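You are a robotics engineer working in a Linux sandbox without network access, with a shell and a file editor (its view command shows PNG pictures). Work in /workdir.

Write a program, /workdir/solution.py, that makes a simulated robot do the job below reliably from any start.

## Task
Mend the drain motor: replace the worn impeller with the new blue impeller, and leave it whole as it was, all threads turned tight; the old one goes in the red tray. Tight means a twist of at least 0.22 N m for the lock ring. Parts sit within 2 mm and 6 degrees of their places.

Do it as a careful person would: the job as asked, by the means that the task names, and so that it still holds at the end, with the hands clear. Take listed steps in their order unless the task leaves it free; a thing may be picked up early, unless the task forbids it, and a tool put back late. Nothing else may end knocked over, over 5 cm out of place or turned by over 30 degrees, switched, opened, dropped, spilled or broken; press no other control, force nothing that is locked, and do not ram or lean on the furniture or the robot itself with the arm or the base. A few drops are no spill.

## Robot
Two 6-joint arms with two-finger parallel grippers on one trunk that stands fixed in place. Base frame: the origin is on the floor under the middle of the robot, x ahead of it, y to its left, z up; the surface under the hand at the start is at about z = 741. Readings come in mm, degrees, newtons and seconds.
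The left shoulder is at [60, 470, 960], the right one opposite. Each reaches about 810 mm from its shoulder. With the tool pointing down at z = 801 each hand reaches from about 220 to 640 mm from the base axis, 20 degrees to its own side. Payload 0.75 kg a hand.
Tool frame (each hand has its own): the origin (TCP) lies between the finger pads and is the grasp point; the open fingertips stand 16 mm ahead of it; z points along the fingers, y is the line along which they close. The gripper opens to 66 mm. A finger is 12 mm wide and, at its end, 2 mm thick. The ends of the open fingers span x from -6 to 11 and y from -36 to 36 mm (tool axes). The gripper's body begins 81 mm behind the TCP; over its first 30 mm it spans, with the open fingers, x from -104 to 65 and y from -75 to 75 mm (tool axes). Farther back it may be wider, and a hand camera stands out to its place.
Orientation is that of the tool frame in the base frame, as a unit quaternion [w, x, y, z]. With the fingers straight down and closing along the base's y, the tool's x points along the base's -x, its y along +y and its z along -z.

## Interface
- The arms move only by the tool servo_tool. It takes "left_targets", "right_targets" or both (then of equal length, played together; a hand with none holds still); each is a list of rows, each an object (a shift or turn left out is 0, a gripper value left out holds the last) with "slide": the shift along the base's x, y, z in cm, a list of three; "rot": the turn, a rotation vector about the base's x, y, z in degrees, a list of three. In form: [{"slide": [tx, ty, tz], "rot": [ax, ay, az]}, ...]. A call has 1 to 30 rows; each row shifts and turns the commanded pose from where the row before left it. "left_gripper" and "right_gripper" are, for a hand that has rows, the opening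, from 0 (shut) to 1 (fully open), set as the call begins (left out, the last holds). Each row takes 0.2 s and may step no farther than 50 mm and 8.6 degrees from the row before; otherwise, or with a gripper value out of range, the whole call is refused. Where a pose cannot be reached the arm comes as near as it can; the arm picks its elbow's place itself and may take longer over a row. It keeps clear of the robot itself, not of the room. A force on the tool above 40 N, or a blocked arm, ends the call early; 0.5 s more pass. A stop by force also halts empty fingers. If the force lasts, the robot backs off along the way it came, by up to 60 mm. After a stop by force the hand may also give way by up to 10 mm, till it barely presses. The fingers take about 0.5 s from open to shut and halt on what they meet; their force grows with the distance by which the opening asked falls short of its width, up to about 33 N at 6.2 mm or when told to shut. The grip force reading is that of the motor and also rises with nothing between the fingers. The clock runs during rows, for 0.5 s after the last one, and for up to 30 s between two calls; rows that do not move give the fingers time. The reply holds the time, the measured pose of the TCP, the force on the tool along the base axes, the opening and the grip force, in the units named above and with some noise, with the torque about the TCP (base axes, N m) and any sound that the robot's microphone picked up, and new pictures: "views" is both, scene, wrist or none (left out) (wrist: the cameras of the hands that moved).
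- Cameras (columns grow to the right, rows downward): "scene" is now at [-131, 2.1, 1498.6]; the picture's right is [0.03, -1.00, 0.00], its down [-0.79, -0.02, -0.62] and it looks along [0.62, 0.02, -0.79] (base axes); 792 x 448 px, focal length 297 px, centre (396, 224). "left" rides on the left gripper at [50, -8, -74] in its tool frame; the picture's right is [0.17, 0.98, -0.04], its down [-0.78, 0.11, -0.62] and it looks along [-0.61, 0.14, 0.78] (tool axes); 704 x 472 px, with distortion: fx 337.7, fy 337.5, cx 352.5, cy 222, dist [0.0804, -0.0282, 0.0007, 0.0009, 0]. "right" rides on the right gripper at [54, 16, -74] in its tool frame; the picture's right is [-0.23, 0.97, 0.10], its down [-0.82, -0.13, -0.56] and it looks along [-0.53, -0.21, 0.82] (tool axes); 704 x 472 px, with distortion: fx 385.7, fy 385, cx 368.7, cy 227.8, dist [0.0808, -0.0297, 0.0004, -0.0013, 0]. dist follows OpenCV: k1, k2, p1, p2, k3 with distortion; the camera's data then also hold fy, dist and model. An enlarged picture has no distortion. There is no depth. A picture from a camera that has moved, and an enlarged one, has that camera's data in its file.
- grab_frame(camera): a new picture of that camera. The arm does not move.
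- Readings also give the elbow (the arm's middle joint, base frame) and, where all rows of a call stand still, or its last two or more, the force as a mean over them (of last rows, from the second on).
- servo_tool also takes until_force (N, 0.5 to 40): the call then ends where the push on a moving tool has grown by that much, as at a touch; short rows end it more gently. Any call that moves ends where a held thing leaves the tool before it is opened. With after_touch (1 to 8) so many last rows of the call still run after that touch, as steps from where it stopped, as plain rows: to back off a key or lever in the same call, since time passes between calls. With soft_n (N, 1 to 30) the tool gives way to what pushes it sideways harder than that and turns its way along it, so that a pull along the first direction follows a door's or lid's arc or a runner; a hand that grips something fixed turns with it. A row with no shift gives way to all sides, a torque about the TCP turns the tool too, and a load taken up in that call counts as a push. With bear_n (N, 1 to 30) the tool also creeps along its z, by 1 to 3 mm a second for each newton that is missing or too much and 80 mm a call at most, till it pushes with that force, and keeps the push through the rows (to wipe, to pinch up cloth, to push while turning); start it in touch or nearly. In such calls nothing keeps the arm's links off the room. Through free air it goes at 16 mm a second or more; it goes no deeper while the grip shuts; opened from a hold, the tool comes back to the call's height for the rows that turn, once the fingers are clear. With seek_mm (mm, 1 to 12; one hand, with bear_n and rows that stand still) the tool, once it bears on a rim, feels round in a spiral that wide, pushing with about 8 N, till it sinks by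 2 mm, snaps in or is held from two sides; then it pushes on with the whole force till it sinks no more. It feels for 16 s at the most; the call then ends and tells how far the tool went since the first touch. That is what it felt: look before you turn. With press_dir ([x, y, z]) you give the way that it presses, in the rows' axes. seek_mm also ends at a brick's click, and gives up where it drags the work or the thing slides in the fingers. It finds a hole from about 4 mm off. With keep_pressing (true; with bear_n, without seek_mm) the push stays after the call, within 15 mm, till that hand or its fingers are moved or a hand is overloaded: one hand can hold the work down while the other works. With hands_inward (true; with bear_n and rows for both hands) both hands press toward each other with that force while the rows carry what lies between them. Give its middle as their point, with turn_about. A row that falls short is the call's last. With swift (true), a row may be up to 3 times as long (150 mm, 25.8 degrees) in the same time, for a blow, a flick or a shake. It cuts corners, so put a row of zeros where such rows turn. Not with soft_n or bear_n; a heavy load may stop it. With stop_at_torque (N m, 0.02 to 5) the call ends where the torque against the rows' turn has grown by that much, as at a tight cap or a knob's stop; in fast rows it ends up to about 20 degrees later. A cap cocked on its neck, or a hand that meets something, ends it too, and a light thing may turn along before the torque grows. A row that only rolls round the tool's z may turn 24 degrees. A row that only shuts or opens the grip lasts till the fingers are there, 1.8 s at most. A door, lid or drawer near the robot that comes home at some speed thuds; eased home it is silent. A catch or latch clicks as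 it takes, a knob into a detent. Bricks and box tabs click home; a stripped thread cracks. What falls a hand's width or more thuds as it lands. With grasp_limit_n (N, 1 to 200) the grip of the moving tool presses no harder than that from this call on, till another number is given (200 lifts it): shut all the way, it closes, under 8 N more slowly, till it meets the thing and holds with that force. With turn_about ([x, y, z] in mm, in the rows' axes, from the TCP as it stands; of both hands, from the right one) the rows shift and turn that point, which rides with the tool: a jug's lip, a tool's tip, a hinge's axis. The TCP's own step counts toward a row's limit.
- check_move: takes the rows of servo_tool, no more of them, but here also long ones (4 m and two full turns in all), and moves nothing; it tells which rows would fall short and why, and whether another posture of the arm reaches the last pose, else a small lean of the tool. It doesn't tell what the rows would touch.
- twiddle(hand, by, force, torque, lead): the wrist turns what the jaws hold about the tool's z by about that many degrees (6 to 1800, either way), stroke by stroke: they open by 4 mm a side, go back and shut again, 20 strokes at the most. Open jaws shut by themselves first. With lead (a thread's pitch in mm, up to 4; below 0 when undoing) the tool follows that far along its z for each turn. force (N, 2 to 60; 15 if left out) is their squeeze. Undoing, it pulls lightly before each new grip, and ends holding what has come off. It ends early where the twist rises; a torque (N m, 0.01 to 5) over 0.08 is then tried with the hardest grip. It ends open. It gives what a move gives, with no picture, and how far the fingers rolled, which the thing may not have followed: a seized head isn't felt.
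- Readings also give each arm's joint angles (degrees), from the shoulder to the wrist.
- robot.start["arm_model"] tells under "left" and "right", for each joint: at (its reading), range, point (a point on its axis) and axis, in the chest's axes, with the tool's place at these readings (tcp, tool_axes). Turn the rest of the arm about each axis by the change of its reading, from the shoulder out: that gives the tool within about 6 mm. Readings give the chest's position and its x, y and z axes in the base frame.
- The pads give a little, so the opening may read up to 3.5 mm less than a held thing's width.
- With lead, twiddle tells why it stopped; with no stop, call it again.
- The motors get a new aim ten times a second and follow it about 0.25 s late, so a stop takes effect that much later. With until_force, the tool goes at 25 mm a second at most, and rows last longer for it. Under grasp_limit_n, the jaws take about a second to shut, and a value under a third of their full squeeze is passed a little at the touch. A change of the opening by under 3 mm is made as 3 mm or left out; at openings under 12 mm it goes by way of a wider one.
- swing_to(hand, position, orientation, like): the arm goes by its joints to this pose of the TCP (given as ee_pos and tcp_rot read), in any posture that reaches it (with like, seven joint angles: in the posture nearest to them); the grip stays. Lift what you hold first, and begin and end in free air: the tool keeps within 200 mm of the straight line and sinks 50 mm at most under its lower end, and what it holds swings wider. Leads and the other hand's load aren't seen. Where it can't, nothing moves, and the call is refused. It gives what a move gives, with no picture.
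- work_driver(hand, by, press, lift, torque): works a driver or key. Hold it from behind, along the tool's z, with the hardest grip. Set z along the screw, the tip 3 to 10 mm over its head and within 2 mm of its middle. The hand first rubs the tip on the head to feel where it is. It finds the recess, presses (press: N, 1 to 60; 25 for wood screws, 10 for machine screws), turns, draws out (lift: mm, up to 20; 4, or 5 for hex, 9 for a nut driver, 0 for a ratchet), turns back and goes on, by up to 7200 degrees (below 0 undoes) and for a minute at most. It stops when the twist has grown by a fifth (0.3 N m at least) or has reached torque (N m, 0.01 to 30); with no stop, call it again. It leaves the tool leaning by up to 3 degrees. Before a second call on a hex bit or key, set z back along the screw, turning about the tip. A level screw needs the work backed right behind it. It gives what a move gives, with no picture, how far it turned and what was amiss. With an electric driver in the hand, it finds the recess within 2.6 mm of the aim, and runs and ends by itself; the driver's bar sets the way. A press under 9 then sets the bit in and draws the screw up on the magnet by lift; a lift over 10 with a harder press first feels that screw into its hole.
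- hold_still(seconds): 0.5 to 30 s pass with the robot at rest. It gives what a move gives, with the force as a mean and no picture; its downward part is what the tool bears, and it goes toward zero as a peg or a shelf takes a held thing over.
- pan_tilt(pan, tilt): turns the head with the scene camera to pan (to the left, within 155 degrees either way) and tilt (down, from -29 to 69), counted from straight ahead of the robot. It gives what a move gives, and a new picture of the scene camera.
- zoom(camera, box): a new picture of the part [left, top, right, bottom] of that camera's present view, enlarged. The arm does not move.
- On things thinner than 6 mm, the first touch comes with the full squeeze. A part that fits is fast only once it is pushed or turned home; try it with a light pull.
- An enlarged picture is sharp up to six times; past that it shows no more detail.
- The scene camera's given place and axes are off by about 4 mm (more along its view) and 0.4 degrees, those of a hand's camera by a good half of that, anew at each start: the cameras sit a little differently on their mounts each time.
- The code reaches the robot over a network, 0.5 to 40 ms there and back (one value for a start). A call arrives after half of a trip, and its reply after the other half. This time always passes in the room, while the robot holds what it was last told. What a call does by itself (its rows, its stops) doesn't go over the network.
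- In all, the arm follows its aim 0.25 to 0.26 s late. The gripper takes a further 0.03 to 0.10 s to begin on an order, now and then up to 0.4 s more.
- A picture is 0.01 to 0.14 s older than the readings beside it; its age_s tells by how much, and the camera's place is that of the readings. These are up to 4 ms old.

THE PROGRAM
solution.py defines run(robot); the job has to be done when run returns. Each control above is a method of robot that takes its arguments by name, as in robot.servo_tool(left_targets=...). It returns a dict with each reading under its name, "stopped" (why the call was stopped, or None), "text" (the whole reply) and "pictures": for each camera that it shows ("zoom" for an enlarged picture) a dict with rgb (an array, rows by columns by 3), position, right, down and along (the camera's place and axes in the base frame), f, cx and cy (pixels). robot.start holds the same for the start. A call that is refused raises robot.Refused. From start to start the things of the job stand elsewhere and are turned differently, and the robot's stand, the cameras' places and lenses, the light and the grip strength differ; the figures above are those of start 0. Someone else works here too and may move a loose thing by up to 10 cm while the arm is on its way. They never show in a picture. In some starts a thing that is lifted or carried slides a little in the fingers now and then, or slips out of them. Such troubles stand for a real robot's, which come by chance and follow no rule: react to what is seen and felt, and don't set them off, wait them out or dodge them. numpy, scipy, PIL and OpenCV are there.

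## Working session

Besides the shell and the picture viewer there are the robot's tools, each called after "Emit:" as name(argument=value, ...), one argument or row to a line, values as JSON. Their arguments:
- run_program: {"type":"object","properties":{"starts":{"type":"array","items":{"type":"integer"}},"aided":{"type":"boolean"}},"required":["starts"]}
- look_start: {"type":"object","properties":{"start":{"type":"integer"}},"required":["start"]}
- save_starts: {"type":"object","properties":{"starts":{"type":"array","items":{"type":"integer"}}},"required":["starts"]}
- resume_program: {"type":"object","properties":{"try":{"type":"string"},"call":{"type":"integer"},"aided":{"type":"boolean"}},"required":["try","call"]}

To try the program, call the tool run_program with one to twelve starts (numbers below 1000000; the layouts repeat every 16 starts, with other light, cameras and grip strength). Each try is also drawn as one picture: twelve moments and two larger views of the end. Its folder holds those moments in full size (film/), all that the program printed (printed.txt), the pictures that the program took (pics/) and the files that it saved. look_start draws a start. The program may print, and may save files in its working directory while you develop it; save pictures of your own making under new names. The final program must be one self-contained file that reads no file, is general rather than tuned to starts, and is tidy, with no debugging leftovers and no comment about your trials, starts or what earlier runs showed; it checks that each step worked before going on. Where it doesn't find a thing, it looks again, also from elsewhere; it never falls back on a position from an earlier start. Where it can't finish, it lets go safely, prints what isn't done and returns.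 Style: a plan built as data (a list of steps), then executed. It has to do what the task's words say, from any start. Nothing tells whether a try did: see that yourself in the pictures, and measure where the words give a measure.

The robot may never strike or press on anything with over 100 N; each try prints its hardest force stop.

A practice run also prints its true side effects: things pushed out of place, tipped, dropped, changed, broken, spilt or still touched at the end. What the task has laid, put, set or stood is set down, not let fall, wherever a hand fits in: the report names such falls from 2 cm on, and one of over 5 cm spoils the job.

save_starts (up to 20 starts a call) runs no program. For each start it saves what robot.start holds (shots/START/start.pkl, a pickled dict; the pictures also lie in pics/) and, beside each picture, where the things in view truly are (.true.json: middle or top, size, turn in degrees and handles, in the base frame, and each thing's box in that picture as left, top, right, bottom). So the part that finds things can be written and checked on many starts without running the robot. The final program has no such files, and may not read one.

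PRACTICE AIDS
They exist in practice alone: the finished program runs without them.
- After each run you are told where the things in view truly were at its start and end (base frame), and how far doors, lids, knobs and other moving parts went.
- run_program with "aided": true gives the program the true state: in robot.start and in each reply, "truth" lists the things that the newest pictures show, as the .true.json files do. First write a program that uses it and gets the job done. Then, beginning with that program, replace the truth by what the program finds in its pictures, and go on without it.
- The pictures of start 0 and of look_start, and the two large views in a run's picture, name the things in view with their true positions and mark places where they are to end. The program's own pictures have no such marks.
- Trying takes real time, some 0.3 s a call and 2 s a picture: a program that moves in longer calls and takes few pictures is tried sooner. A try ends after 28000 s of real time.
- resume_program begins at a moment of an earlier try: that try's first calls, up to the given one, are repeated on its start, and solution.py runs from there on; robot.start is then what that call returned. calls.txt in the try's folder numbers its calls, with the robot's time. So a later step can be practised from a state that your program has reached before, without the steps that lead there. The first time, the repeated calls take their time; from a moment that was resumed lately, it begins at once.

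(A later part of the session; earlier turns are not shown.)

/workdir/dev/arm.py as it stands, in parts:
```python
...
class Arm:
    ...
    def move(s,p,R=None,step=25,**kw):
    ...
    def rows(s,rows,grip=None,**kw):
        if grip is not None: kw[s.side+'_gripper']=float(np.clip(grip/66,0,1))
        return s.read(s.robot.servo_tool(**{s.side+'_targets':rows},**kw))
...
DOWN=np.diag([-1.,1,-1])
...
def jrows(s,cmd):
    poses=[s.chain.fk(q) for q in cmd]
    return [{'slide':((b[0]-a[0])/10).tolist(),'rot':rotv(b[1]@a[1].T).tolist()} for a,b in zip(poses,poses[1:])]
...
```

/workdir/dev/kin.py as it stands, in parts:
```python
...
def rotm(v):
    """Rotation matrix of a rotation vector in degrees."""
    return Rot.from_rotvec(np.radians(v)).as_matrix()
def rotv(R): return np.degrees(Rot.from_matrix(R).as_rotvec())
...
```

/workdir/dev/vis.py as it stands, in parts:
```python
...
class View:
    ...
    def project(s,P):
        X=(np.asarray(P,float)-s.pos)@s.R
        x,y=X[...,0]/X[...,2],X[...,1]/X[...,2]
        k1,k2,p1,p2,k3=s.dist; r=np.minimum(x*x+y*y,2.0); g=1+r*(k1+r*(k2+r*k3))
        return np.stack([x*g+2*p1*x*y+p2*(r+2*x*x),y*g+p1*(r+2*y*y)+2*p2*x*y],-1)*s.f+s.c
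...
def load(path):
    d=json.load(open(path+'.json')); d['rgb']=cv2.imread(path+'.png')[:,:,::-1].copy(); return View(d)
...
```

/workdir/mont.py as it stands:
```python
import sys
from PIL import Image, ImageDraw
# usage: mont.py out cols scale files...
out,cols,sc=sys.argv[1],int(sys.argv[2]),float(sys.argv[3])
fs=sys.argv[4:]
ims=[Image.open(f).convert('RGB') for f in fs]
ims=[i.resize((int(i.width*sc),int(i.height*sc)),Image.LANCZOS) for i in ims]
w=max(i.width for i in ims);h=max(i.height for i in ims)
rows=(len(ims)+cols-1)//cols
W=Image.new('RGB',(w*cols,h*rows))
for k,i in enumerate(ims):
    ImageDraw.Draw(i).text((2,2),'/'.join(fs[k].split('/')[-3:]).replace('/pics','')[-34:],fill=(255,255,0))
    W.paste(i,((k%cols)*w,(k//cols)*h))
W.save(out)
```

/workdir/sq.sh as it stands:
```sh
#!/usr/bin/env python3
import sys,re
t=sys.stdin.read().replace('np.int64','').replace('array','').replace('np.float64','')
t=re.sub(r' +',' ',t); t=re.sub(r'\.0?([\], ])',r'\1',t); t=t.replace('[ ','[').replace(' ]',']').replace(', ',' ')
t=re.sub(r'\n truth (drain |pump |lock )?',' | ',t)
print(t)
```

Emit:
run_program(
  starts=[0],
  aided=true,
)

```text
start 0: the program ran to its end; ended at 298 s after 313 calls; force stops 0; side effects: none; picture: runs/014_start0/film.png
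truly, at the start (base frame, mm): drain motor middle [390.0, 101.0, 786.0], turned -80.0 degrees; blue impeller middle [516.0, -56.0, 768.0], turned -17.0 degrees; pump cover middle [390.0, 101.0, 833.0], turned -80.0 degrees; lock ring middle [390.0, 101.0, 819.0], turned -80.0 degrees; worn impeller middle [390.0, 101.0, 818.0], turned -80.0 degrees; scrap top [388.0, -94.0, 755.0], turned -19.0 degrees; red tray middle [388.0, -94.0, 762.0], turned -19.0 degrees; drain motor parts board middle [381.0, 61.0, 751.0], turned -93.0 degrees; drain motor leaflet middle [705.0, 67.0, 873.0], turned -92.0 degrees
truly, at the end (base frame, mm): drain motor middle [390.0, 101.0, 786.0], turned -80.0 degrees; blue impeller middle [516.0, -56.0, 768.0], turned -17.0 degrees; pump cover middle [390.0, 101.0, 833.0], turned -80.0 degrees; lock ring middle [390.0, 101.0, 819.0], turned -80.0 degrees; worn impeller middle [390.0, 101.0, 818.0], turned -80.0 degrees; scrap top [388.0, -94.0, 755.0], turned -19.0 degrees; drain motor parts board middle [381.0, 61.0, 751.0], turned -93.0 degrees; red tray middle [388.0, -94.0, 762.0], turned -19.0 degrees; drain motor leaflet middle [705.0, 67.0, 873.0], turned -92.0 degrees
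kick 1 j 3 step 0.08 13 32 21 39 51 62 62 62 62 81 78 53 52 61 40 51 44 2 11 5 -8 -10 -20 -28 -31 -40 -39 -48 -81 -71 -1 others [0.04 0.04 0.32 0.   0.44 0.56]
kick 1 j 4 step 0.08 17 10 -20 -3 -22 23 31 28 60 59 60 30 32 20 27 -9 1 -12 -10 -29 -42 -42 -40 -58 -72 -63 -80 -89 -100 -71 -32 others [0.03 0.03 0.03 0.16 0.   0.53]
kick 1 j 0 step 0.05 -1 0 0 5 6 3 11 13 11 18 17 18 16 18 17 17 17 17 17 15 7 4 -1 4 -5 -7 -18 -23 -25 -29 -27 others [0.   0.05 0.07 0.42 0.3  0.5 ]
kick 1 j 1 step 0.15 2 2 5 13 53 52 59 87 88 107 110 109 110 110 110 110 111 110 112 88 67 48 30 27 7 -8 -30 -39 -50 -61 -55 others [0.07 0.   0.09 0.22 0.36 0.37]
kick 1 j 2 step 0.15 -2 11 21 23 41 71 71 74 111 142 150 151 130 133 111 98 59 50 32 4 -8 -8 -9 -34 -52 -59 -65 -70 -72 -128 -77 others [0.03 0.26 0.   0.3  0.47 0.69]
kick 0 j 3 step 0.08 2 1 1 52 52 52 52 52 52 52 52 52 52 52 52 52 54 19 19 19 19 21 21 -16 -18 -19 -19 -18 -18 -50 -7 others [0.07 0.03 0.28 0.   0.21 0.26]
kick 0 j 4 step 0.08 0 -12 -12 -12 -2 -2 -2 70 70 70 70 70 80 80 10 10 10 10 10 10 10 -22 -22 -22 -22 -21 -52 -52 -52 -52 9 others [0.03 0.06 0.2  0.1  0.   0.04]
kick 0 j 0 step 0.05 3 3 3 2 7 7 7 15 20 33 33 33 33 33 33 33 33 33 33 33 22 22 22 14 8 8 2 2 -18 -18 -18 others [0.   0.03 0.02 0.08 0.1  0.11]
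kick 0 j 1 step 0.15 0 -1 20 32 38 51 58 71 72 94 103 102 102 101 101 101 101 101 101 101 100 75 53 56 11 12 2 -13 -31 -32 -32 others [0.05 0.   0.18 0.2  0.5  0.09]
kick 0 j 2 step 0.15 1 1 22 22 56 66 74 94 105 121 121 117 119 114 79 77 65 65 61 59 10 1 -1 -29 -52 -52 -60 -86 -98 -97 -26 others [0.03 0.06 0.   0.12 0.6  0.03]
```

```bash
cd /workdir && cat runs/010_start0/printed.txt | ./sq.sh | cut -c1-260 | head -20
cat > solution.py <<'E'
import sys,pickle,time; sys.path.insert(0,'/workdir/dev')
from ex import *
def run(robot):
    L=Arm(robot,'left');R=Arm(robot,'right')
    L.band=np.array([0.22,0.7,0.5,0.25,0.25,0.22])
    c0=np.array([390,101,827.2])
    R.move([330,-280,1000],DOWN)
    L.move(c0+[0,0,60],rotm([0,0,-5])@DOWN)
    print(robot.check_move(left_targets=[{'rot':[0.13,0,0],'slide':[0.013,0,0]}])['text'][:300])
    for key,j,st in (('rot',0,0.07),('rot',1,0.07),('rot',2,0.07),('slide',0,0.02),('slide',2,0.04)):
        out=[]; p0,R0=L.p.copy(),L.R.copy()
        v=np.zeros(3); v[j]=st
        L.rows([{key:list(v*15)}]*2); p0,R0=L.p.copy(),L.R.copy()
        for k in range(36):
            L.rows([{key:list(v)}]); out.append(rotv(L.R@R0.T)[j] if key=='rot' else (L.p-p0)[j]/10)
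        L.rows([{key:list(-v*33)}]*2)
        print(key,j,'step',st,' '.join('%d'%round(100*a) for a in out))
E
```

```text
[0 0] 11 [1.4 -0] 24.2 F1 | [0.1 -0.5] 18 F2 | [0.2 -0.4] 16.4 F3 | [0.6 -0.5] 15.1 F6 | [0.3 -0.4] 7.5 F6 | [0.5 -0.2] 5.1 F7 | [-0.2 -0.3] -0.3 F6 | motor [396 98 786] -86 0 | worn impeller [395 98 818] -86 0
[1 0] 16 [3.3 -0.7] 25.2 F-0 | [1.3 -0.5] 19.4 F5 | [2.6 -1] 18.9 F7 | [4.4 -1.2] 18.3 F11 | motor [393 99 786] -88 0 | worn impeller [399 97 837] -85 3
[0 1] 8 [1.5 -0.2] 24.6 F-0 | [0.4 1.1] 18.8 F2 | [-0.5 0.4] 16.4 F2 | [-0.2 0.5] 13 F6 | [1.6 -0] 10.1 F11 | motor [393 99 786] -88 0 | worn impeller [395 99 829] -85 8
[-1 0] 24 [1.3 -0.9] 24.3 F0 | [0.6 0.5] 19.1 F3 | [1 0.1] 18.9 F8 | [3.8 -1] 17.8 F11 | motor [392 99 786] -89 0 | worn impeller [398 98 837] -85 5
[0 -1] 4 [1 -2.1] 25.2 F0 | [-1.1 -1.1] 17.3 F2 | [-0.6 -0.3] 16.2 F0 | [3 -0.9] 14 F7 | [2.4 -1] 11.9 F9 | motor [392 99 786] -89 0 | worn impeller [395 98 831] -86 12
[2 0] 5 [2.3 -0.8] 24 F1 | [1.7 -0.5] 18.7 F2 | [1.7 -0.5] 18.4 F3 | [5 -1.5] 17.7 F12 | motor [392 99 786] -89 0 | worn impeller [399 97 836] -85 5
[0 2] 23 [2.1 0] 25.8 F1 | [1 1.5] 18.7 F2 | [-0.8 0.9] 16 F3 | [-0.9 0.7] 12.9 F6 | [-0.8 0.9] 9.7 F6 | [-1 0.7] 6.4 F9 | [-1.5 0.7] 3.4 F13 | motor [392 99 786] -89 0 | worn impeller [393 99 822] -84 4
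[-2 0] 5 [0.1 0.2] 23.3 F-0 | [-0.8 -0.6] 18.4 F5 | [0.2 -1.4] 17.6 F8 | [0.3 -1.5] 17.4 F12 | motor [389 103 786] -94 0 | worn impeller [395 97 837] -84 4
[0 -2] 24 [1.6 -3.6] 24.2 F-3 | [-0.2 -3] 17.9 F4 | [0.3 -2.1] 18 F3 | [1.5 -2.5] 17.5 F10 | motor [389 103 786] -94 0 | worn impeller [395 96 836] -84 5
[3 0] 20 [4.3 -3.3] 24.6 F-0 | [3.4 -0.5] 17.7 F1 | [3.6 -0.7] 17.2 F4 | [3.6 -1] 17.2 F13 | motor [389 103 786] -94 0 | worn impeller [397 98 836] -84 5
[0 3] 13 [1.5 1.2] 24 F0 | [1.2 4.3] 17.7 F1 | [0.3 -0.3] 17.5 F0 | [1.5 -1.4] 17.2 F10 | motor [389 103 786] -94 0 | worn impeller [395 97 836] -84 5
[-3 0] 10 [-2 -1.9] 25.6 F0 | [-1.3 0.3] 17.7 F2 | [-1.2 0.2] 17.4 F7 | [-0.9 0.1] 17.6 F14 | motor [389 103 786] -94 0 | worn impeller [393 99 837] -84 6
[0 -3] 21 [-0.8 -4.4] 22.6 F-3 | [0.2 -3.3] 18 F0 | [-0 -3.1] 17.4 F1 | [1.7 -4.3] 16.9 F12 | motor [389 103 786] -94 0 | worn impeller [396 95 836] -84 5
```

Emit:
run_program(
  starts=[0],
  aided=true,
)

```text
start 0: the program ran to its end; ended at 147 s after 193 calls; force stops 0; side effects: none; picture: runs/015_start0/film.png
truly, at the start (base frame, mm): drain motor middle [390.0, 101.0, 786.0], turned -80.0 degrees; blue impeller middle [516.0, -56.0, 768.0], turned -17.0 degrees; pump cover middle [390.0, 101.0, 833.0], turned -80.0 degrees; lock ring middle [390.0, 101.0, 819.0], turned -80.0 degrees; worn impeller middle [390.0, 101.0, 818.0], turned -80.0 degrees; scrap top [388.0, -94.0, 755.0], turned -19.0 degrees; red tray middle [388.0, -94.0, 762.0], turned -19.0 degrees; drain motor parts board middle [381.0, 61.0, 751.0], turned -93.0 degrees; drain motor leaflet middle [705.0, 67.0, 873.0], turned -92.0 degrees
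truly, at the end (base frame, mm): drain motor middle [390.0, 101.0, 786.0], turned -80.0 degrees; blue impeller middle [516.0, -56.0, 768.0], turned -17.0 degrees; pump cover middle [390.0, 101.0, 833.0], turned -80.0 degrees; lock ring middle [390.0, 101.0, 819.0], turned -80.0 degrees; worn impeller middle [390.0, 101.0, 818.0], turned -80.0 degrees; scrap top [388.0, -94.0, 755.0], turned -19.0 degrees; drain motor parts board middle [381.0, 61.0, 751.0], turned -93.0 degrees; red tray middle [388.0, -94.0, 762.0], turned -19.0 degrees; drain motor leaflet middle [705.0, 67.0, 873.0], turned -92.0 degrees
every row is in reach
rot 0 step 0.07 3 3 -2 -2 47 56 59 59 58 58 58 63 109 108 108 108 108 97 156 156 156 156 156 156 156 156 209 210 210 211 211 206 206 206 249 249
rot 1 step 0.07 0 0 41 33 33 33 33 33 67 67 67 67 67 97 97 97 97 97 97 111 132 135 135 162 169 169 163 194 196 195 195 195 224 224 224 224
rot 2 step 0.07 0 51 51 51 51 50 50 50 102 102 102 102 102 102 102 125 135 135 135 135 168 168 168 168 167 167 210 210 210 210 217 257 264 267 267 267
slide 0 step 0.02 6 6 9 9 9 23 23 28 30 30 36 36 36 36 44 44 44 54 54 57 57 57 57 57 64 64 69 69 69 69 75 75 75 79 83 83
slide 2 step 0.04 0 0 22 22 22 22 31 31 35 45 64 64 73 74 74 74 74 76 77 84 84 95 96 96 105 105 124 124 124 136 137 137 146 146 147 147
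```

```bash
cd /workdir && cat > solution.py <<'E'
import sys,pickle,time; sys.path.insert(0,'/workdir/dev')
from ex import *
def run(robot):
    L=Arm(robot,'left');R=Arm(robot,'right')
    L.band=np.array([0.22,0.7,0.5,0.1,0.1,0.1])
    c0=np.array([390,101,827.2])
    R.move([330,-280,1000],DOWN)
    L.move(c0+[0,0,80],rotm([0,0,-5])@DOWN)
    Z=rotm([0,0,L.q[0]])
    f=lambda a,k=10:' '.join('%d'%round(k*x) for x in a)
    for kick in (1.5,4):
        q0=L.q.copy(); out=[]; z=L.R[:,2].copy()
        for i in range(10):
            L.rows([{'rot':list(z*kick)},{'rot':list(-z*kick)}]); out.append(L.q-q0)
        out=np.array(out); print('kick',kick,'|',f(out[:,3],100),'|',f(out[:,4],100),'|',f(out[:,5],100))
    for kick in (0,2,0,2):
        L.rows([{'slide':[0,0,1.2]}]*3+[{'slide':[0,0,-0.5]}]*4); p0=L.p.copy(); out=[];qq=[]; q0=L.q.copy()
        for k in range(16):
            L.rows([{'slide':[0,0,-0.1],'rot':[0,0,kick*(-1)**k]}]); out.append(Z@(L.p-p0)); qq.append(L.q-q0)
        out=np.array(out); qq=np.array(qq); print('down',kick,'r',f(out[:,0]),'|t',f(out[:,1]),'|z',f(out[:,2]),'\n  j2',f(qq[:,1],100),'|j3',f(qq[:,2],100),'|j5',f(qq[:,4],100))
E
```

```text
(no output)
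```

Emit:
run_program(
  starts=[0],
  aided=true,
)

```text
start 0: the program ran to its end; ended at 78 s after 90 calls; force stops 0; side effects: none; picture: runs/016_start0/film.png
truly, at the start (base frame, mm): drain motor middle [390.0, 101.0, 786.0], turned -80.0 degrees; blue impeller middle [516.0, -56.0, 768.0], turned -17.0 degrees; pump cover middle [390.0, 101.0, 833.0], turned -80.0 degrees; lock ring middle [390.0, 101.0, 819.0], turned -80.0 degrees; worn impeller middle [390.0, 101.0, 818.0], turned -80.0 degrees; scrap top [388.0, -94.0, 755.0], turned -19.0 degrees; red tray middle [388.0, -94.0, 762.0], turned -19.0 degrees; drain motor parts board middle [381.0, 61.0, 751.0], turned -93.0 degrees; drain motor leaflet middle [705.0, 67.0, 873.0], turned -92.0 degrees
truly, at the end (base frame, mm): drain motor middle [390.0, 101.0, 786.0], turned -80.0 degrees; blue impeller middle [516.0, -56.0, 768.0], turned -17.0 degrees; pump cover middle [390.0, 101.0, 833.0], turned -80.0 degrees; lock ring middle [390.0, 101.0, 819.0], turned -80.0 degrees; worn impeller middle [390.0, 101.0, 818.0], turned -80.0 degrees; scrap top [388.0, -94.0, 755.0], turned -19.0 degrees; drain motor parts board middle [381.0, 61.0, 751.0], turned -93.0 degrees; red tray middle [388.0, -94.0, 762.0], turned -19.0 degrees; drain motor leaflet middle [705.0, 67.0, 873.0], turned -92.0 degrees
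kick 1.5 | -3 -13 -14 -21 -12 0 -3 -13 -12 -17 | -39 -33 -23 -23 -36 -48 -10 -19 0 -9 | -51 -11 -32 -33 -41 -21 -21 -41 -20 -44
kick 4 | 13 -8 -4 4 23 25 23 25 21 25 | -30 -3 11 22 2 0 -20 -11 -29 -22 | -11 22 5 -7 2 -19 -8 -19 34 -19
down 0 r 1 -3 -3 -9 -11 -9 -14 -8 -3 -3 2 5 5 6 7 7 |t -1 0 0 1 1 0 1 0 0 0 0 0 0 1 1 0 |z -1 -21 -21 -40 -42 -44 -60 -60 -62 -62 -63 -63 -74 -77 -84 -97 
  j2 -2 -2 -4 -3 -1 -3 0 -1 0 1 -3 -2 -1 -2 -1 7 |j3 5 46 49 83 85 91 119 119 122 121 129 129 149 156 168 180 |j5 -11 -52 -58 -87 -85 -99 -120 -141 -157 -158 -180 -190 -219 -231 -250 -268
down 2 r -4 -6 -3 -3 -13 -13 -14 -12 -27 -12 -11 -20 -16 -13 -16 -17 |t 1 3 5 0 7 6 1 1 2 2 -1 -1 10 4 4 1 |z -21 -32 -34 -34 -47 -63 -63 -80 -82 -83 -88 -93 -107 -108 -116 -126 
  j2 -1 -4 -3 -2 -2 -1 -2 -4 -1 0 0 3 3 3 12 17 |j3 44 71 72 71 96 126 127 164 164 163 174 178 206 207 208 220 |j5 -47 -77 -87 -87 -94 -136 -133 -188 -146 -189 -206 -186 -237 -247 -244 -259
down 0 r 3 6 4 3 -9 -8 -4 1 1 6 4 0 -3 -3 1 6 |t 1 0 0 -2 1 1 1 -1 -1 -2 1 -1 -1 -1 -1 1 |z -8 -9 -20 -31 -53 -53 -53 -54 -54 -55 -68 -80 -91 -92 -92 -94 
  j2 -1 1 -1 2 0 1 1 0 0 -1 3 4 0 1 1 3 |j3 17 17 41 59 105 103 103 108 108 110 129 151 180 180 179 179 |j5 -32 -41 -66 -88 -115 -117 -128 -149 -149 -167 -189 -209 -238 -238 -250 -263
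down 2 r 1 1 -1 -6 -7 -9 -23 -9 -8 -7 -6 -5 -12 -6 -19 -11 |t -1 0 2 3 5 3 2 3 5 0 -3 -2 -2 -1 1 -5 |z -14 -14 -28 -45 -57 -84 -83 -82 -86 -86 -98 -107 -107 -122 -125 -123 
  j2 0 -1 -1 0 1 -1 -3 -3 -5 -4 -2 -3 -2 -3 0 -4 |j3 28 28 57 88 110 167 168 167 178 176 197 217 215 247 246 249 |j5 -42 -42 -74 -102 -131 -202 -163 -201 -220 -221 -253 -284 -262 -322 -284 -311
```

```bash
cd /workdir && python3 - <<'E'
import json,glob,numpy as np,pickle
for s in range(16):
    T={}
    for f in glob.glob(f'shots/{s}/pics/*.true.json'):
        d=json.load(open(f))
        for t in (d if isinstance(d,list) else d.get('things',d)): T[t['name']]=t
    if s==0: print(T.keys(), T['drain motor leaflet'], T['red tray'])
    r=pickle.load(open(f'shots/{s}/start.pkl','rb'))
    o=''
    for n in ('drain motor','red tray','blue impeller','drain motor parts board','drain motor leaflet'):
        if n not in T: o+=' | --'; continue
        c=np.array(T[n].get('centre',T[n].get('middle')))
        o+=' | %4d %4d y%4d'%(c[0],c[1],T[n].get('yaw',T[n].get('turn',0)))
        if 'board' not in n and 'leaf' not in n: o+=' L%3d R%3d'%(np.hypot(c[0]-60,c[1]-470),np.hypot(c[0]-60,c[1]+470))
    print('%2d'%s,o,np.round(r['left_ee_pos']),np.round(r['right_ee_pos']),r['head pan, tilt'])
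E
```

```text
dict_keys(['drain motor', 'blue impeller', 'pump cover', 'lock ring', 'worn impeller', 'scrap', 'red tray', 'drain motor parts board', 'drain motor leaflet']) {'name': 'drain motor leaflet', 'centre': [705.0, 67.0, 873.0], 'size': [420.0, 193.0, 265.0], 'yaw': -92.0, 'tilt': 0, 'foot_top_z': [741.0, 1006.0], 'box': [-30, 223, 367, 480]} {'name': 'red tray', 'centre': [388.0, -94.0, 762.0], 'size': [110.0, 90.0, 22.0], 'yaw': -19.0, 'tilt': 0, 'foot_top_z': [751.0, 773.0], 'box': [-30, -35, 29, 82]}
 0  |  390  101 y -80 L495 R659 |  388  -94 y -19 L652 R498 |  516  -56 y -17 L696 R615 |  381   61 y -93 |  705   67 y -92 [ 368.  197. 1035.] [ 346.  -66. 1024.] [1.5, 51.9]
 1  |  389   30 y -96 L549 R598 |  378 -160 y-104 L705 R444 |  538  -71 y -11 L721 R622 |  440   49 y-106 |  744   40 y-100 [336. 111. 988.] [ 324. -140.  988.] [10.9, 59.3]
 2  |  365   91 y -54 L486 R638 |  405 -123 y 114 L686 R489 |  516   51 y 129 L619 R692 |  389   92 y -83 |  708   47 y -84 [ 315.  160. 1031.] [ 335. -107.  974.] [15.9, 54.7]
 3  |  429   96 y -88 L525 R675 |  346 -164 y  89 L695 R418 |  542  -87 y-101 L736 R615 |  386   29 y -91 |  692  108 y -87 [ 304.  182. 1100.] [ 341.  -84. 1004.] [8.4, 44.7]
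 4  |  397  197 y -76 L433 R747 |  433  -13 y-174 L610 R589 |  576   -1 y 150 L698 R697 |  444  189 y -86 |  742  106 y -95 [ 343.  303. 1075.] [350. -19. 987.] [27.5, 53.6]
 5  |  437  121 y-148 L513 R701 |  401  -61 y 164 L631 R532 |  566  -77 y -19 L745 R640 |  472  149 y -95 |  767  138 y -88 [ 370.  194. 1022.] [ 276.  -81. 1052.] [-0.4, 56.8]
 6  |  419   71 y -95 L536 R649 |  411 -136 y 121 L700 R484 |  504  -54 y 156 L686 R608 |  359   65 y -84 |  685  -42 y -83 [ 268.  110. 1060.] [338. -96. 977.] [-21.4, 43.9]
 7  |  408   80 y -73 L522 R650 |  366  -63 y -10 L614 R509 |  558   50 y -22 L651 R720 |  412  116 y -99 | -- [ 314.  163. 1082.] [ 274.  -92. 1055.] [26.7, 58.5]
 8  |  398  170 y -47 L451 R723 |  362  -70 y-178 L618 R501 |  538  -63 y -11 L715 R627 |  400   90 y -96 |  721    5 y -97 [ 374.  294. 1068.] [350. -26. 976.] [-0.4, 52.5]
 9  |  325  179 y -81 L393 R701 |  447  -59 y-113 L655 R564 |  562  -14 y  10 L697 R678 |  358  152 y -76 |  669  161 y -73 [ 360.  303. 1070.] [ 288.  -16. 1032.] [6.4, 61.6]
10  |  446   67 y -96 L558 R661 |  385 -178 y  63 L724 R436 |  554 -214 y 103 L843 R556 |  485   -6 y-103 | -- [ 333.  117. 1017.] [ 315. -160. 1095.] [0.4, 52.0]
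11  |  352  206 y-127 L393 R736 |  369  -29 y 126 L586 R538 |  500  -27 y-162 L663 R624 |  393  175 y -82 |  699   91 y -80 [ 416.  392. 1077.] [351.   1. 988.] [18.2, 59.2]
12  |  425    3 y -89 L592 R597 |  370 -128 y -32 L673 R461 |  471 -171 y 171 L761 R508 |  384    4 y -92 | -- [ 278.   80. 1058.] [ 292. -200. 1104.] [16.0, 59.6]
13  |  410   37 y-118 L556 R616 |  323 -224 y  91 L742 R360 |  474 -167 y 167 L759 R513 |  400  -14 y -99 |  675 -143 y -99 [ 321.  147. 1056.] [ 315. -161. 1051.] [-21.3, 61.1]
14  |  421  207 y-105 L446 R767 |  381   76 y  93 L508 R633 |  477  131 y 140 L537 R731 |  360  242 y -75 |  613  356 y -71 [ 387.  456. 1076.] [ 288.  -28. 1060.] [-1.4, 50.6]
15  |  453  111 y-118 L532 R701 |  477  -61 y   8 L675 R584 |  617  104 y  61 L666 R799 |  475  135 y -81 | -- [ 306.  178. 1065.] [ 333. -113. 1002.] [-5.2, 57.1]
```

```bash
cd /workdir && cat > solution.py <<'E'
import sys,pickle,time; sys.path.insert(0,'/workdir/dev')
from ex import *
def run(robot):
    L=Arm(robot,'left');R=Arm(robot,'right')
    L.band=np.array([0.22,0.7,0.5,0.1,0.1,0.1])
    c0=np.array([390,101,827.2])
    R.move([330,-280,1000],DOWN)
    L.move(c0+[0,0,90],rotm([0,0,-5])@DOWN)
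    f=lambda a,k=100:' '.join('%d'%round(k*x) for x in a)
    cur=[L.q+L.slack]
    def go(d,n=1):
        qs=[cur[0]+np.array(d)*k/n for k in range(n+1)]; q0=L.q; L.rows(L.jrows(qs)); cur[0]=qs[-1]; return L.q-q0
    for st,n in ((0.35,1),(0.7,2),(0.7,5)):
        out=[]
        for sg in [1]*int(4.2/st)+[-1]*int(4.2/st): out.append(go([0,sg*st,0,0,0,0],n))
        out=np.array(out); print('sh',st,n)
        for j in (1,2,3,4): print('  j',j,f(out[:,j]))
    for j,st in ((3,0.3),(4,0.3),(0,0.08)):
        out=[]; d=np.zeros(6); d[j]=st
        for sg in [1]*6+[-1]*6+[1,-1]*3: out.append(go(sg*d))
        out=np.array(out); print('j',j,st,f(out[:,j]),'oth',f(np.abs(out).max(0)))
E
```

```text
(no output)
```

Emit:
run_program(
  starts=[0],
  aided=true,
)

```text
start 0: the program ran to its end; ended at 92 s after 104 calls; force stops 0; side effects: none; picture: runs/017_start0/film.png
truly, at the start (base frame, mm): drain motor middle [390.0, 101.0, 786.0], turned -80.0 degrees; blue impeller middle [516.0, -56.0, 768.0], turned -17.0 degrees; pump cover middle [390.0, 101.0, 833.0], turned -80.0 degrees; lock ring middle [390.0, 101.0, 819.0], turned -80.0 degrees; worn impeller middle [390.0, 101.0, 818.0], turned -80.0 degrees; scrap top [388.0, -94.0, 755.0], turned -19.0 degrees; red tray middle [388.0, -94.0, 762.0], turned -19.0 degrees; drain motor parts board middle [381.0, 61.0, 751.0], turned -93.0 degrees; drain motor leaflet middle [705.0, 67.0, 873.0], turned -92.0 degrees
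truly, at the end (base frame, mm): drain motor middle [390.0, 101.0, 786.0], turned -80.0 degrees; blue impeller middle [516.0, -56.0, 768.0], turned -17.0 degrees; pump cover middle [390.0, 101.0, 833.0], turned -80.0 degrees; lock ring middle [390.0, 101.0, 819.0], turned -80.0 degrees; worn impeller middle [390.0, 101.0, 818.0], turned -80.0 degrees; scrap top [388.0, -94.0, 755.0], turned -19.0 degrees; drain motor parts board middle [381.0, 61.0, 751.0], turned -93.0 degrees; red tray middle [388.0, -94.0, 762.0], turned -19.0 degrees; drain motor leaflet middle [705.0, 67.0, 873.0], turned -92.0 degrees
sh 0.35 1
  j 1 35 51 12 59 46 8 33 25 43 33 44 44 0 0 0 -2 -13 -29 -25 -39 -49 -25 -58 1
  j 2 -5 -6 -1 2 -14 -4 6 -6 -3 2 2 0 2 -2 -5 -13 2 -8 -21 -3 1 -2 0 3
  j 3 0 0 1 -2 -1 3 -4 3 1 5 0 -2 -4 -10 -2 1 -1 -2 2 2 -3 0 2 -2
  j 4 -1 22 -34 12 22 -40 12 -2 7 -5 2 21 14 -14 -5 29 -22 23 18 -21 -29 29 -38 41
sh 0.7 2
  j 1 0 -1 17 77 90 38 4 0 -43 -59 -60 -67
  j 2 -2 2 10 2 1 -4 3 0 -2 -3 2 1
  j 3 6 -2 0 4 1 -2 2 -7 -2 -3 -1 3
  j 4 -23 -7 -5 4 29 -30 20 0 -11 -12 30 -29
sh 0.7 5
  j 1 -22 0 38 108 45 57 -1 1 -58 -54 -53 -58
  j 2 10 1 6 3 -2 -1 3 -5 6 -1 0 -10
  j 3 4 9 -1 3 -4 3 -3 -5 4 -3 2 -2
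  j 4 -18 29 -25 37 -36 -7 4 24 -27 20 23 -10
j 3 0.3 0 32 38 43 0 45 6 -19 -43 0 -50 -47 -1 0 0 0 0 0 oth 2 17 5 50 33 3
j 4 0.3 -19 40 30 59 3 57 1 -28 -83 -9 -28 -20 -13 12 -13 0 0 0 oth 3 20 5 19 83 4
j 0 0.08 0 0 0 12 2 10 0 0 0 0 -1 0 0 0 0 0 0 -1 oth 12 3 3 11 19 8
```

```bash
cd /workdir && cat > solution.py <<'E'
import sys,pickle,time; sys.path.insert(0,'/workdir/dev')
from ex import *
def run(robot):
    L=Arm(robot,'left');R=Arm(robot,'right')
    L.move([330,440,1010],DOWN,step=40);R.move([330,-440,1010],DOWN,step=40)
    r=robot.pan_tilt(pan=0,tilt=52); v=View(r['pictures']['scene'])
    uv=v.project(np.array([[x,y,750] for x in (200,700) for y in (-480,480)]))
    z=robot.zoom(camera='scene',box=[int(a) for a in (*uv.min(0),*uv.max(0))])
    pickle.dump((r,z),open('log.pkl','wb'))
E
```

```text
(no output)
```

Emit:
run_program(
  starts=[0,1,2,3,4,5,6,7],
  aided=true,
)

```text
start 0: the program ran to its end; ended at 6 s after 4 calls; force stops 0; side effects: none; picture: runs/018_start0/film.png
truly, at the start (base frame, mm): drain motor middle [390.0, 101.0, 786.0], turned -80.0 degrees; blue impeller middle [516.0, -56.0, 768.0], turned -17.0 degrees; pump cover middle [390.0, 101.0, 833.0], turned -80.0 degrees; lock ring middle [390.0, 101.0, 819.0], turned -80.0 degrees; worn impeller middle [390.0, 101.0, 818.0], turned -80.0 degrees; scrap top [388.0, -94.0, 755.0], turned -19.0 degrees; red tray middle [388.0, -94.0, 762.0], turned -19.0 degrees; drain motor parts board middle [381.0, 61.0, 751.0], turned -93.0 degrees; drain motor leaflet middle [705.0, 67.0, 873.0], turned -92.0 degrees
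truly, at the end (base frame, mm): drain motor middle [390.0, 101.0, 786.0], turned -80.0 degrees; blue impeller middle [516.0, -56.0, 768.0], turned -17.0 degrees; pump cover middle [390.0, 101.0, 833.0], turned -80.0 degrees; lock ring middle [390.0, 101.0, 819.0], turned -80.0 degrees; worn impeller middle [390.0, 101.0, 818.0], turned -80.0 degrees; scrap top [388.0, -94.0, 755.0], turned -19.0 degrees; red tray middle [388.0, -94.0, 762.0], turned -19.0 degrees

start 1: the program ran to its end; ended at 6 s after 4 calls; force stops 0; side effects: none; picture: runs/018_start1/film.png
truly, at the start (base frame, mm): drain motor middle [389.0, 30.0, 798.0], turned -96.0 degrees; blue impeller middle [538.0, -71.0, 780.0], turned -11.0 degrees; pump cover middle [389.0, 30.0, 845.0], turned -96.0 degrees; lock ring middle [389.0, 30.0, 831.0], turned -96.0 degrees; worn impeller middle [389.0, 30.0, 829.0], turned -96.0 degrees; scrap top [378.0, -160.0, 768.0], turned -104.0 degrees; red tray middle [378.0, -160.0, 775.0], turned -104.0 degrees; drain motor parts board middle [440.0, 49.0, 763.0], turned -106.0 degrees; drain motor leaflet middle [744.0, 40.0, 886.0], turned -100.0 degrees
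truly, at the end (base frame, mm): drain motor middle [389.0, 30.0, 798.0], turned -96.0 degrees; blue impeller middle [538.0, -71.0, 780.0], turned -11.0 degrees; pump cover middle [389.0, 30.0, 845.0], turned -96.0 degrees; lock ring middle [389.0, 30.0, 831.0], turned -96.0 degrees; worn impeller middle [389.0, 30.0, 829.0], turned -96.0 degrees; scrap top [378.0, -160.0, 768.0], turned -104.0 degrees; red tray middle [378.0, -160.0, 775.0], turned -104.0 degrees

start 2: the program ran to its end; ended at 6 s after 4 calls; force stops 0; side effects: none; picture: runs/018_start2/film.png
truly, at the start (base frame, mm): drain motor middle [365.0, 91.0, 785.0], turned -54.0 degrees; blue impeller middle [516.0, 51.0, 767.0], turned 129.0 degrees; pump cover middle [365.0, 91.0, 832.0], turned -54.0 degrees; lock ring middle [365.0, 91.0, 818.0], turned -54.0 degrees; worn impeller middle [365.0, 91.0, 817.0], turned -54.0 degrees; scrap top [405.0, -123.0, 754.0], turned 114.0 degrees; red tray middle [405.0, -123.0, 761.0], turned 114.0 degrees; drain motor parts board middle [389.0, 92.0, 750.0], turned -83.0 degrees; drain motor leaflet middle [708.0, 47.0, 873.0], turned -84.0 degrees
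truly, at the end (base frame, mm): drain motor middle [365.0, 91.0, 785.0], turned -54.0 degrees; blue impeller middle [516.0, 51.0, 767.0], turned 129.0 degrees; pump cover middle [365.0, 91.0, 832.0], turned -54.0 degrees; lock ring middle [365.0, 91.0, 818.0], turned -54.0 degrees; worn impeller middle [365.0, 91.0, 817.0], turned -54.0 degrees; scrap top [405.0, -123.0, 754.0], turned 114.0 degrees; red tray middle [405.0, -123.0, 761.0], turned 114.0 degrees; drain motor parts board middle [389.0, 92.0, 750.0], turned -83.0 degrees

start 3: the program ran to its end; ended at 6 s after 4 calls; force stops 0; side effects: none; picture: runs/018_start3/film.png
truly, at the start (base frame, mm): drain motor middle [429.0, 96.0, 786.0], turned -88.0 degrees; blue impeller middle [542.0, -87.0, 764.0], turned -101.0 degrees; pump cover middle [429.0, 96.0, 834.0], turned -88.0 degrees; lock ring middle [429.0, 96.0, 820.0], turned -88.0 degrees; scrap top [346.0, -164.0, 756.0], turned 89.0 degrees; red tray middle [346.0, -164.0, 763.0], turned 89.0 degrees; drain motor parts board middle [386.0, 29.0, 751.0], turned -91.0 degrees; drain motor leaflet middle [692.0, 108.0, 874.0], turned -87.0 degrees
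truly, at the end (base frame, mm): drain motor middle [429.0, 96.0, 786.0], turned -88.0 degrees; blue impeller middle [542.0, -87.0, 764.0], turned -101.0 degrees; pump cover middle [429.0, 96.0, 834.0], turned -88.0 degrees; lock ring middle [429.0, 96.0, 820.0], turned -88.0 degrees; scrap top [346.0, -164.0, 756.0], turned 89.0 degrees; red tray middle [346.0, -164.0, 763.0], turned 89.0 degrees

start 4: the program ran to its end; ended at 6 s after 4 calls; force stops 0; side effects: none; picture: runs/018_start4/film.png
truly, at the start (base frame, mm): drain motor middle [397.0, 197.0, 799.0], turned -76.0 degrees; blue impeller middle [576.0, -1.0, 781.0], turned 150.0 degrees; pump cover middle [397.0, 197.0, 845.0], turned -76.0 degrees; lock ring middle [397.0, 197.0, 831.0], turned -76.0 degrees; worn impeller middle [397.0, 197.0, 830.0], turned -76.0 degrees; scrap top [433.0, -13.0, 769.0], turned -174.0 degrees; red tray middle [433.0, -13.0, 776.0], turned -174.0 degrees; drain motor parts board middle [444.0, 189.0, 765.0], turned -86.0 degrees; drain motor leaflet middle [742.0, 106.0, 887.0], turned -95.0 degrees
truly, at the end (base frame, mm): drain motor middle [397.0, 197.0, 799.0], turned -76.0 degrees; blue impeller middle [576.0, -1.0, 781.0], turned 150.0 degrees; pump cover middle [397.0, 197.0, 845.0], turned -76.0 degrees; lock ring middle [397.0, 197.0, 831.0], turned -76.0 degrees; worn impeller middle [397.0, 197.0, 830.0], turned -76.0 degrees; scrap top [433.0, -13.0, 769.0], turned -174.0 degrees; drain motor parts board middle [444.0, 189.0, 765.0], turned -86.0 degrees

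start 5: the program ran to its end; ended at 6 s after 4 calls; force stops 0; side effects: none; picture: runs/018_start5/film.png
truly, at the start (base frame, mm): drain motor middle [437.0, 121.0, 782.0], turned -148.0 degrees; blue impeller middle [566.0, -77.0, 763.0], turned -19.0 degrees; pump cover middle [437.0, 121.0, 831.0], turned -148.0 degrees; lock ring middle [437.0, 121.0, 816.0], turned -148.0 degrees; scrap top [401.0, -61.0, 750.0], turned 164.0 degrees; drain motor parts board middle [472.0, 149.0, 746.0], turned -95.0 degrees; red tray middle [401.0, -61.0, 757.0], turned 164.0 degrees; drain motor leaflet middle [767.0, 138.0, 868.0], turned -88.0 degrees
truly, at the end (base frame, mm): drain motor middle [437.0, 121.0, 782.0], turned -148.0 degrees; blue impeller middle [566.0, -77.0, 763.0], turned -19.0 degrees; pump cover middle [437.0, 121.0, 831.0], turned -148.0 degrees; lock ring middle [437.0, 121.0, 816.0], turned -148.0 degrees; scrap top [401.0, -61.0, 750.0], turned 164.0 degrees; drain motor parts board middle [472.0, 149.0, 746.0], turned -95.0 degrees

start 6: the program ran to its end; ended at 6 s after 4 calls; force stops 0; side effects: none; picture: runs/018_start6/film.png
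truly, at the start (base frame, mm): drain motor middle [419.0, 71.0, 788.0], turned -95.0 degrees; blue impeller middle [504.0, -54.0, 770.0], turned 156.0 degrees; pump cover middle [419.0, 71.0, 835.0], turned -95.0 degrees; lock ring middle [419.0, 71.0, 821.0], turned -95.0 degrees; scrap top [411.0, -136.0, 757.0], turned 121.0 degrees; red tray middle [411.0, -136.0, 764.0], turned 121.0 degrees; drain motor parts board middle [359.0, 65.0, 753.0], turned -84.0 degrees; drain motor leaflet middle [685.0, -42.0, 875.0], turned -83.0 degrees
truly, at the end (base frame, mm): drain motor middle [419.0, 71.0, 788.0], turned -95.0 degrees; blue impeller middle [504.0, -54.0, 770.0], turned 156.0 degrees; pump cover middle [419.0, 71.0, 835.0], turned -95.0 degrees; lock ring middle [419.0, 71.0, 821.0], turned -95.0 degrees; scrap top [411.0, -136.0, 757.0], turned 121.0 degrees; red tray middle [411.0, -136.0, 764.0], turned 121.0 degrees

start 7: the program ran to its end; ended at 6 s after 4 calls; force stops 0; side effects: none; picture: runs/018_start7/film.png
truly, at the start (base frame, mm): drain motor middle [408.0, 80.0, 788.0], turned -73.0 degrees; blue impeller middle [558.0, 50.0, 766.0], turned -22.0 degrees; pump cover middle [408.0, 80.0, 835.0], turned -73.0 degrees; lock ring middle [408.0, 80.0, 821.0], turned -73.0 degrees; worn impeller middle [408.0, 80.0, 820.0], turned -73.0 degrees; scrap top [366.0, -63.0, 758.0], turned -10.0 degrees; red tray middle [366.0, -63.0, 765.0], turned -10.0 degrees; drain motor parts board middle [412.0, 116.0, 753.0], turned -99.0 degrees
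truly, at the end (base frame, mm): drain motor middle [408.0, 80.0, 788.0], turned -73.0 degrees; blue impeller middle [558.0, 50.0, 766.0], turned -22.0 degrees; pump cover middle [408.0, 80.0, 835.0], turned -73.0 degrees; lock ring middle [408.0, 80.0, 821.0], turned -73.0 degrees; worn impeller middle [408.0, 80.0, 820.0], turned -73.0 degrees; scrap top [366.0, -63.0, 758.0], turned -10.0 degrees; drain motor parts board middle [412.0, 116.0, 753.0], turned -99.0 degrees
```

Emit:
run_program(
  starts=[8,9,10,11,12,13,14,15],
  aided=true,
)

```text
start 8: the program ran to its end; ended at 6 s after 4 calls; force stops 0; side effects: none; picture: runs/019_start8/film.png
truly, at the start (base frame, mm): drain motor middle [398.0, 170.0, 787.0], turned -47.0 degrees; blue impeller middle [538.0, -63.0, 765.0], turned -11.0 degrees; pump cover middle [398.0, 170.0, 832.0], turned -47.0 degrees; lock ring middle [398.0, 170.0, 819.0], turned -47.0 degrees; worn impeller middle [398.0, 170.0, 817.0], turned -47.0 degrees; scrap top [362.0, -70.0, 757.0], turned -178.0 degrees; red tray middle [362.0, -70.0, 764.0], turned -178.0 degrees; drain motor parts board middle [400.0, 90.0, 753.0], turned -96.0 degrees; drain motor leaflet middle [721.0, 5.0, 876.0], turned -97.0 degrees
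truly, at the end (base frame, mm): drain motor middle [398.0, 170.0, 787.0], turned -47.0 degrees; blue impeller middle [538.0, -63.0, 765.0], turned -11.0 degrees; pump cover middle [398.0, 170.0, 832.0], turned -47.0 degrees; lock ring middle [398.0, 170.0, 819.0], turned -47.0 degrees; worn impeller middle [398.0, 170.0, 817.0], turned -47.0 degrees; scrap top [362.0, -70.0, 757.0], turned -178.0 degrees; drain motor parts board middle [400.0, 90.0, 753.0], turned -96.0 degrees

start 9: the program ran to its end; ended at 6 s after 4 calls; force stops 0; side effects: none; picture: runs/019_start9/film.png
truly, at the start (base frame, mm): drain motor middle [325.0, 179.0, 796.0], turned -81.0 degrees; blue impeller middle [562.0, -14.0, 773.0], turned 10.0 degrees; pump cover middle [325.0, 179.0, 843.0], turned -81.0 degrees; lock ring middle [325.0, 179.0, 829.0], turned -81.0 degrees; scrap top [447.0, -59.0, 765.0], turned -113.0 degrees; red tray middle [447.0, -59.0, 772.0], turned -113.0 degrees; drain motor parts board middle [358.0, 152.0, 761.0], turned -76.0 degrees; drain motor leaflet middle [669.0, 161.0, 883.0], turned -73.0 degrees
truly, at the end (base frame, mm): drain motor middle [325.0, 179.0, 796.0], turned -81.0 degrees; blue impeller middle [562.0, -14.0, 773.0], turned 10.0 degrees; pump cover middle [325.0, 179.0, 843.0], turned -81.0 degrees; lock ring middle [325.0, 179.0, 829.0], turned -81.0 degrees; scrap top [447.0, -59.0, 765.0], turned -113.0 degrees; drain motor parts board middle [358.0, 152.0, 761.0], turned -76.0 degrees

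start 10: the program ran to its end; ended at 6 s after 4 calls; force stops 0; side effects: none; picture: runs/019_start10/film.png
truly, at the start (base frame, mm): drain motor middle [446.0, 67.0, 785.0], turned -96.0 degrees; blue impeller middle [554.0, -214.0, 766.0], turned 103.0 degrees; pump cover middle [446.0, 67.0, 832.0], turned -96.0 degrees; lock ring middle [446.0, 67.0, 818.0], turned -96.0 degrees; scrap top [385.0, -178.0, 753.0], turned 63.0 degrees; drain motor parts board middle [485.0, -6.0, 749.0], turned -103.0 degrees; red tray middle [385.0, -178.0, 760.0], turned 63.0 degrees
truly, at the end (base frame, mm): drain motor middle [446.0, 67.0, 785.0], turned -96.0 degrees; blue impeller middle [554.0, -214.0, 766.0], turned 103.0 degrees; pump cover middle [446.0, 67.0, 832.0], turned -96.0 degrees; lock ring middle [446.0, 67.0, 818.0], turned -96.0 degrees; scrap top [385.0, -178.0, 753.0], turned 63.0 degrees; red tray middle [385.0, -178.0, 760.0], turned 63.0 degrees

start 11: the program ran to its end; ended at 6 s after 4 calls; force stops 0; side effects: none; picture: runs/019_start11/film.png
truly, at the start (base frame, mm): drain motor middle [352.0, 206.0, 801.0], turned -127.0 degrees; blue impeller middle [500.0, -27.0, 782.0], turned -162.0 degrees; pump cover middle [352.0, 206.0, 850.0], turned -127.0 degrees; lock ring middle [352.0, 206.0, 835.0], turned -127.0 degrees; scrap top [369.0, -29.0, 769.0], turned 126.0 degrees; red tray middle [369.0, -29.0, 776.0], turned 126.0 degrees; drain motor parts board middle [393.0, 175.0, 764.0], turned -82.0 degrees; drain motor leaflet middle [699.0, 91.0, 887.0], turned -80.0 degrees
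truly, at the end (base frame, mm): drain motor middle [352.0, 206.0, 801.0], turned -127.0 degrees; blue impeller middle [500.0, -27.0, 782.0], turned -162.0 degrees; pump cover middle [352.0, 206.0, 850.0], turned -127.0 degrees; lock ring middle [352.0, 206.0, 835.0], turned -127.0 degrees; scrap top [369.0, -29.0, 769.0], turned 126.0 degrees; drain motor parts board middle [393.0, 175.0, 764.0], turned -82.0 degrees

start 12: the program ran to its end; ended at 6 s after 4 calls; force stops 0; side effects: none; picture: runs/019_start12/film.png
truly, at the start (base frame, mm): drain motor middle [425.0, 3.0, 783.0], turned -89.0 degrees; blue impeller middle [471.0, -171.0, 765.0], turned 171.0 degrees; pump cover middle [425.0, 3.0, 830.0], turned -89.0 degrees; lock ring middle [425.0, 3.0, 816.0], turned -89.0 degrees; scrap top [370.0, -128.0, 753.0], turned -32.0 degrees; drain motor parts board middle [384.0, 4.0, 748.0], turned -92.0 degrees; red tray middle [370.0, -128.0, 760.0], turned -32.0 degrees
truly, at the end (base frame, mm): drain motor middle [425.0, 3.0, 783.0], turned -89.0 degrees; blue impeller middle [471.0, -171.0, 765.0], turned 171.0 degrees; pump cover middle [425.0, 3.0, 830.0], turned -89.0 degrees; lock ring middle [425.0, 3.0, 816.0], turned -89.0 degrees; scrap top [370.0, -128.0, 753.0], turned -32.0 degrees; red tray middle [370.0, -128.0, 760.0], turned -32.0 degrees

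start 13: the program ran to its end; ended at 6 s after 4 calls; force stops 0; side effects: none; picture: runs/019_start13/film.png
truly, at the start (base frame, mm): drain motor middle [410.0, 37.0, 798.0], turned -118.0 degrees; blue impeller middle [474.0, -167.0, 779.0], turned 167.0 degrees; pump cover middle [410.0, 37.0, 846.0], turned -118.0 degrees; lock ring middle [410.0, 37.0, 832.0], turned -118.0 degrees; scrap top [323.0, -224.0, 766.0], turned 91.0 degrees; red tray middle [323.0, -224.0, 773.0], turned 91.0 degrees; drain motor parts board middle [400.0, -14.0, 762.0], turned -99.0 degrees; drain motor leaflet middle [675.0, -143.0, 884.0], turned -99.0 degrees
truly, at the end (base frame, mm): drain motor middle [410.0, 37.0, 798.0], turned -118.0 degrees; blue impeller middle [474.0, -167.0, 779.0], turned 167.0 degrees; pump cover middle [410.0, 37.0, 846.0], turned -118.0 degrees; lock ring middle [410.0, 37.0, 832.0], turned -118.0 degrees; scrap top [323.0, -224.0, 766.0], turned 91.0 degrees; red tray middle [323.0, -224.0, 773.0], turned 91.0 degrees

start 14: the program ran to its end; ended at 5 s after 4 calls; force stops 0; side effects: none; picture: runs/019_start14/film.png
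truly, at the start (base frame, mm): drain motor middle [421.0, 207.0, 798.0], turned -105.0 degrees; blue impeller middle [477.0, 131.0, 780.0], turned 140.0 degrees; pump cover middle [421.0, 207.0, 844.0], turned -105.0 degrees; lock ring middle [421.0, 207.0, 830.0], turned -105.0 degrees; scrap top [381.0, 76.0, 768.0], turned 93.0 degrees; red tray middle [381.0, 76.0, 775.0], turned 93.0 degrees; drain motor leaflet middle [613.0, 356.0, 887.0], turned -71.0 degrees; drain motor parts board middle [360.0, 242.0, 764.0], turned -75.0 degrees
truly, at the end (base frame, mm): drain motor middle [421.0, 207.0, 798.0], turned -105.0 degrees; blue impeller middle [477.0, 131.0, 780.0], turned 140.0 degrees; pump cover middle [421.0, 207.0, 844.0], turned -105.0 degrees; lock ring middle [421.0, 207.0, 830.0], turned -105.0 degrees; scrap top [381.0, 76.0, 768.0], turned 93.0 degrees; drain motor parts board middle [360.0, 242.0, 764.0], turned -75.0 degrees; drain motor leaflet middle [613.0, 356.0, 887.0], turned -71.0 degrees; red tray middle [381.0, 76.0, 775.0], turned 93.0 degrees

start 15: the program ran to its end; ended at 6 s after 4 calls; force stops 0; side effects: none; picture: runs/019_start15/film.png
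truly, at the start (base frame, mm): drain motor middle [453.0, 111.0, 785.0], turned -118.0 degrees; blue impeller middle [617.0, 104.0, 767.0], turned 61.0 degrees; pump cover middle [453.0, 111.0, 833.0], turned -118.0 degrees; lock ring middle [453.0, 111.0, 819.0], turned -118.0 degrees; scrap top [477.0, -61.0, 754.0], turned 8.0 degrees; red tray middle [477.0, -61.0, 761.0], turned 8.0 degrees; drain motor parts board middle [475.0, 135.0, 749.0], turned -81.0 degrees
truly, at the end (base frame, mm): drain motor middle [453.0, 111.0, 785.0], turned -118.0 degrees; blue impeller middle [617.0, 104.0, 767.0], turned 61.0 degrees; pump cover middle [453.0, 111.0, 833.0], turned -118.0 degrees; lock ring middle [453.0, 111.0, 819.0], turned -118.0 degrees; scrap top [477.0, -61.0, 754.0], turned 8.0 degrees; drain motor parts board middle [475.0, 135.0, 749.0], turned -81.0 degrees
```

```bash
cd /workdir && ls runs/018_start0/pics; python3 mont.py pics/m.png 3 0.66 $(for i in 0 1 2 3 4 5 6 7; do ls runs/018_start$i/pics/*zoom.png; done) $(for i in 8 9 10 11 12 13 14 15; do ls runs/019_start$i/pics/*zoom.png; done); cat runs/018_start0/pics/*zoom.json
```

```text
000_left.json
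000_left.png
000_right.json
000_right.png
000_scene.json
000_scene.png
003_scene.json
003_scene.png
004_zoom.json
004_zoom.png
{"position": [-131.2, 0.2, 1498.4], "right": [0.0014, -1.0, 0.0], "down": [-0.7887, -0.0011, -0.6148], "along": [0.6148, 0.0009, -0.7887], "f": 656.1, "cx": 396.0, "cy": 200.8, "age_s": 0.118}
```

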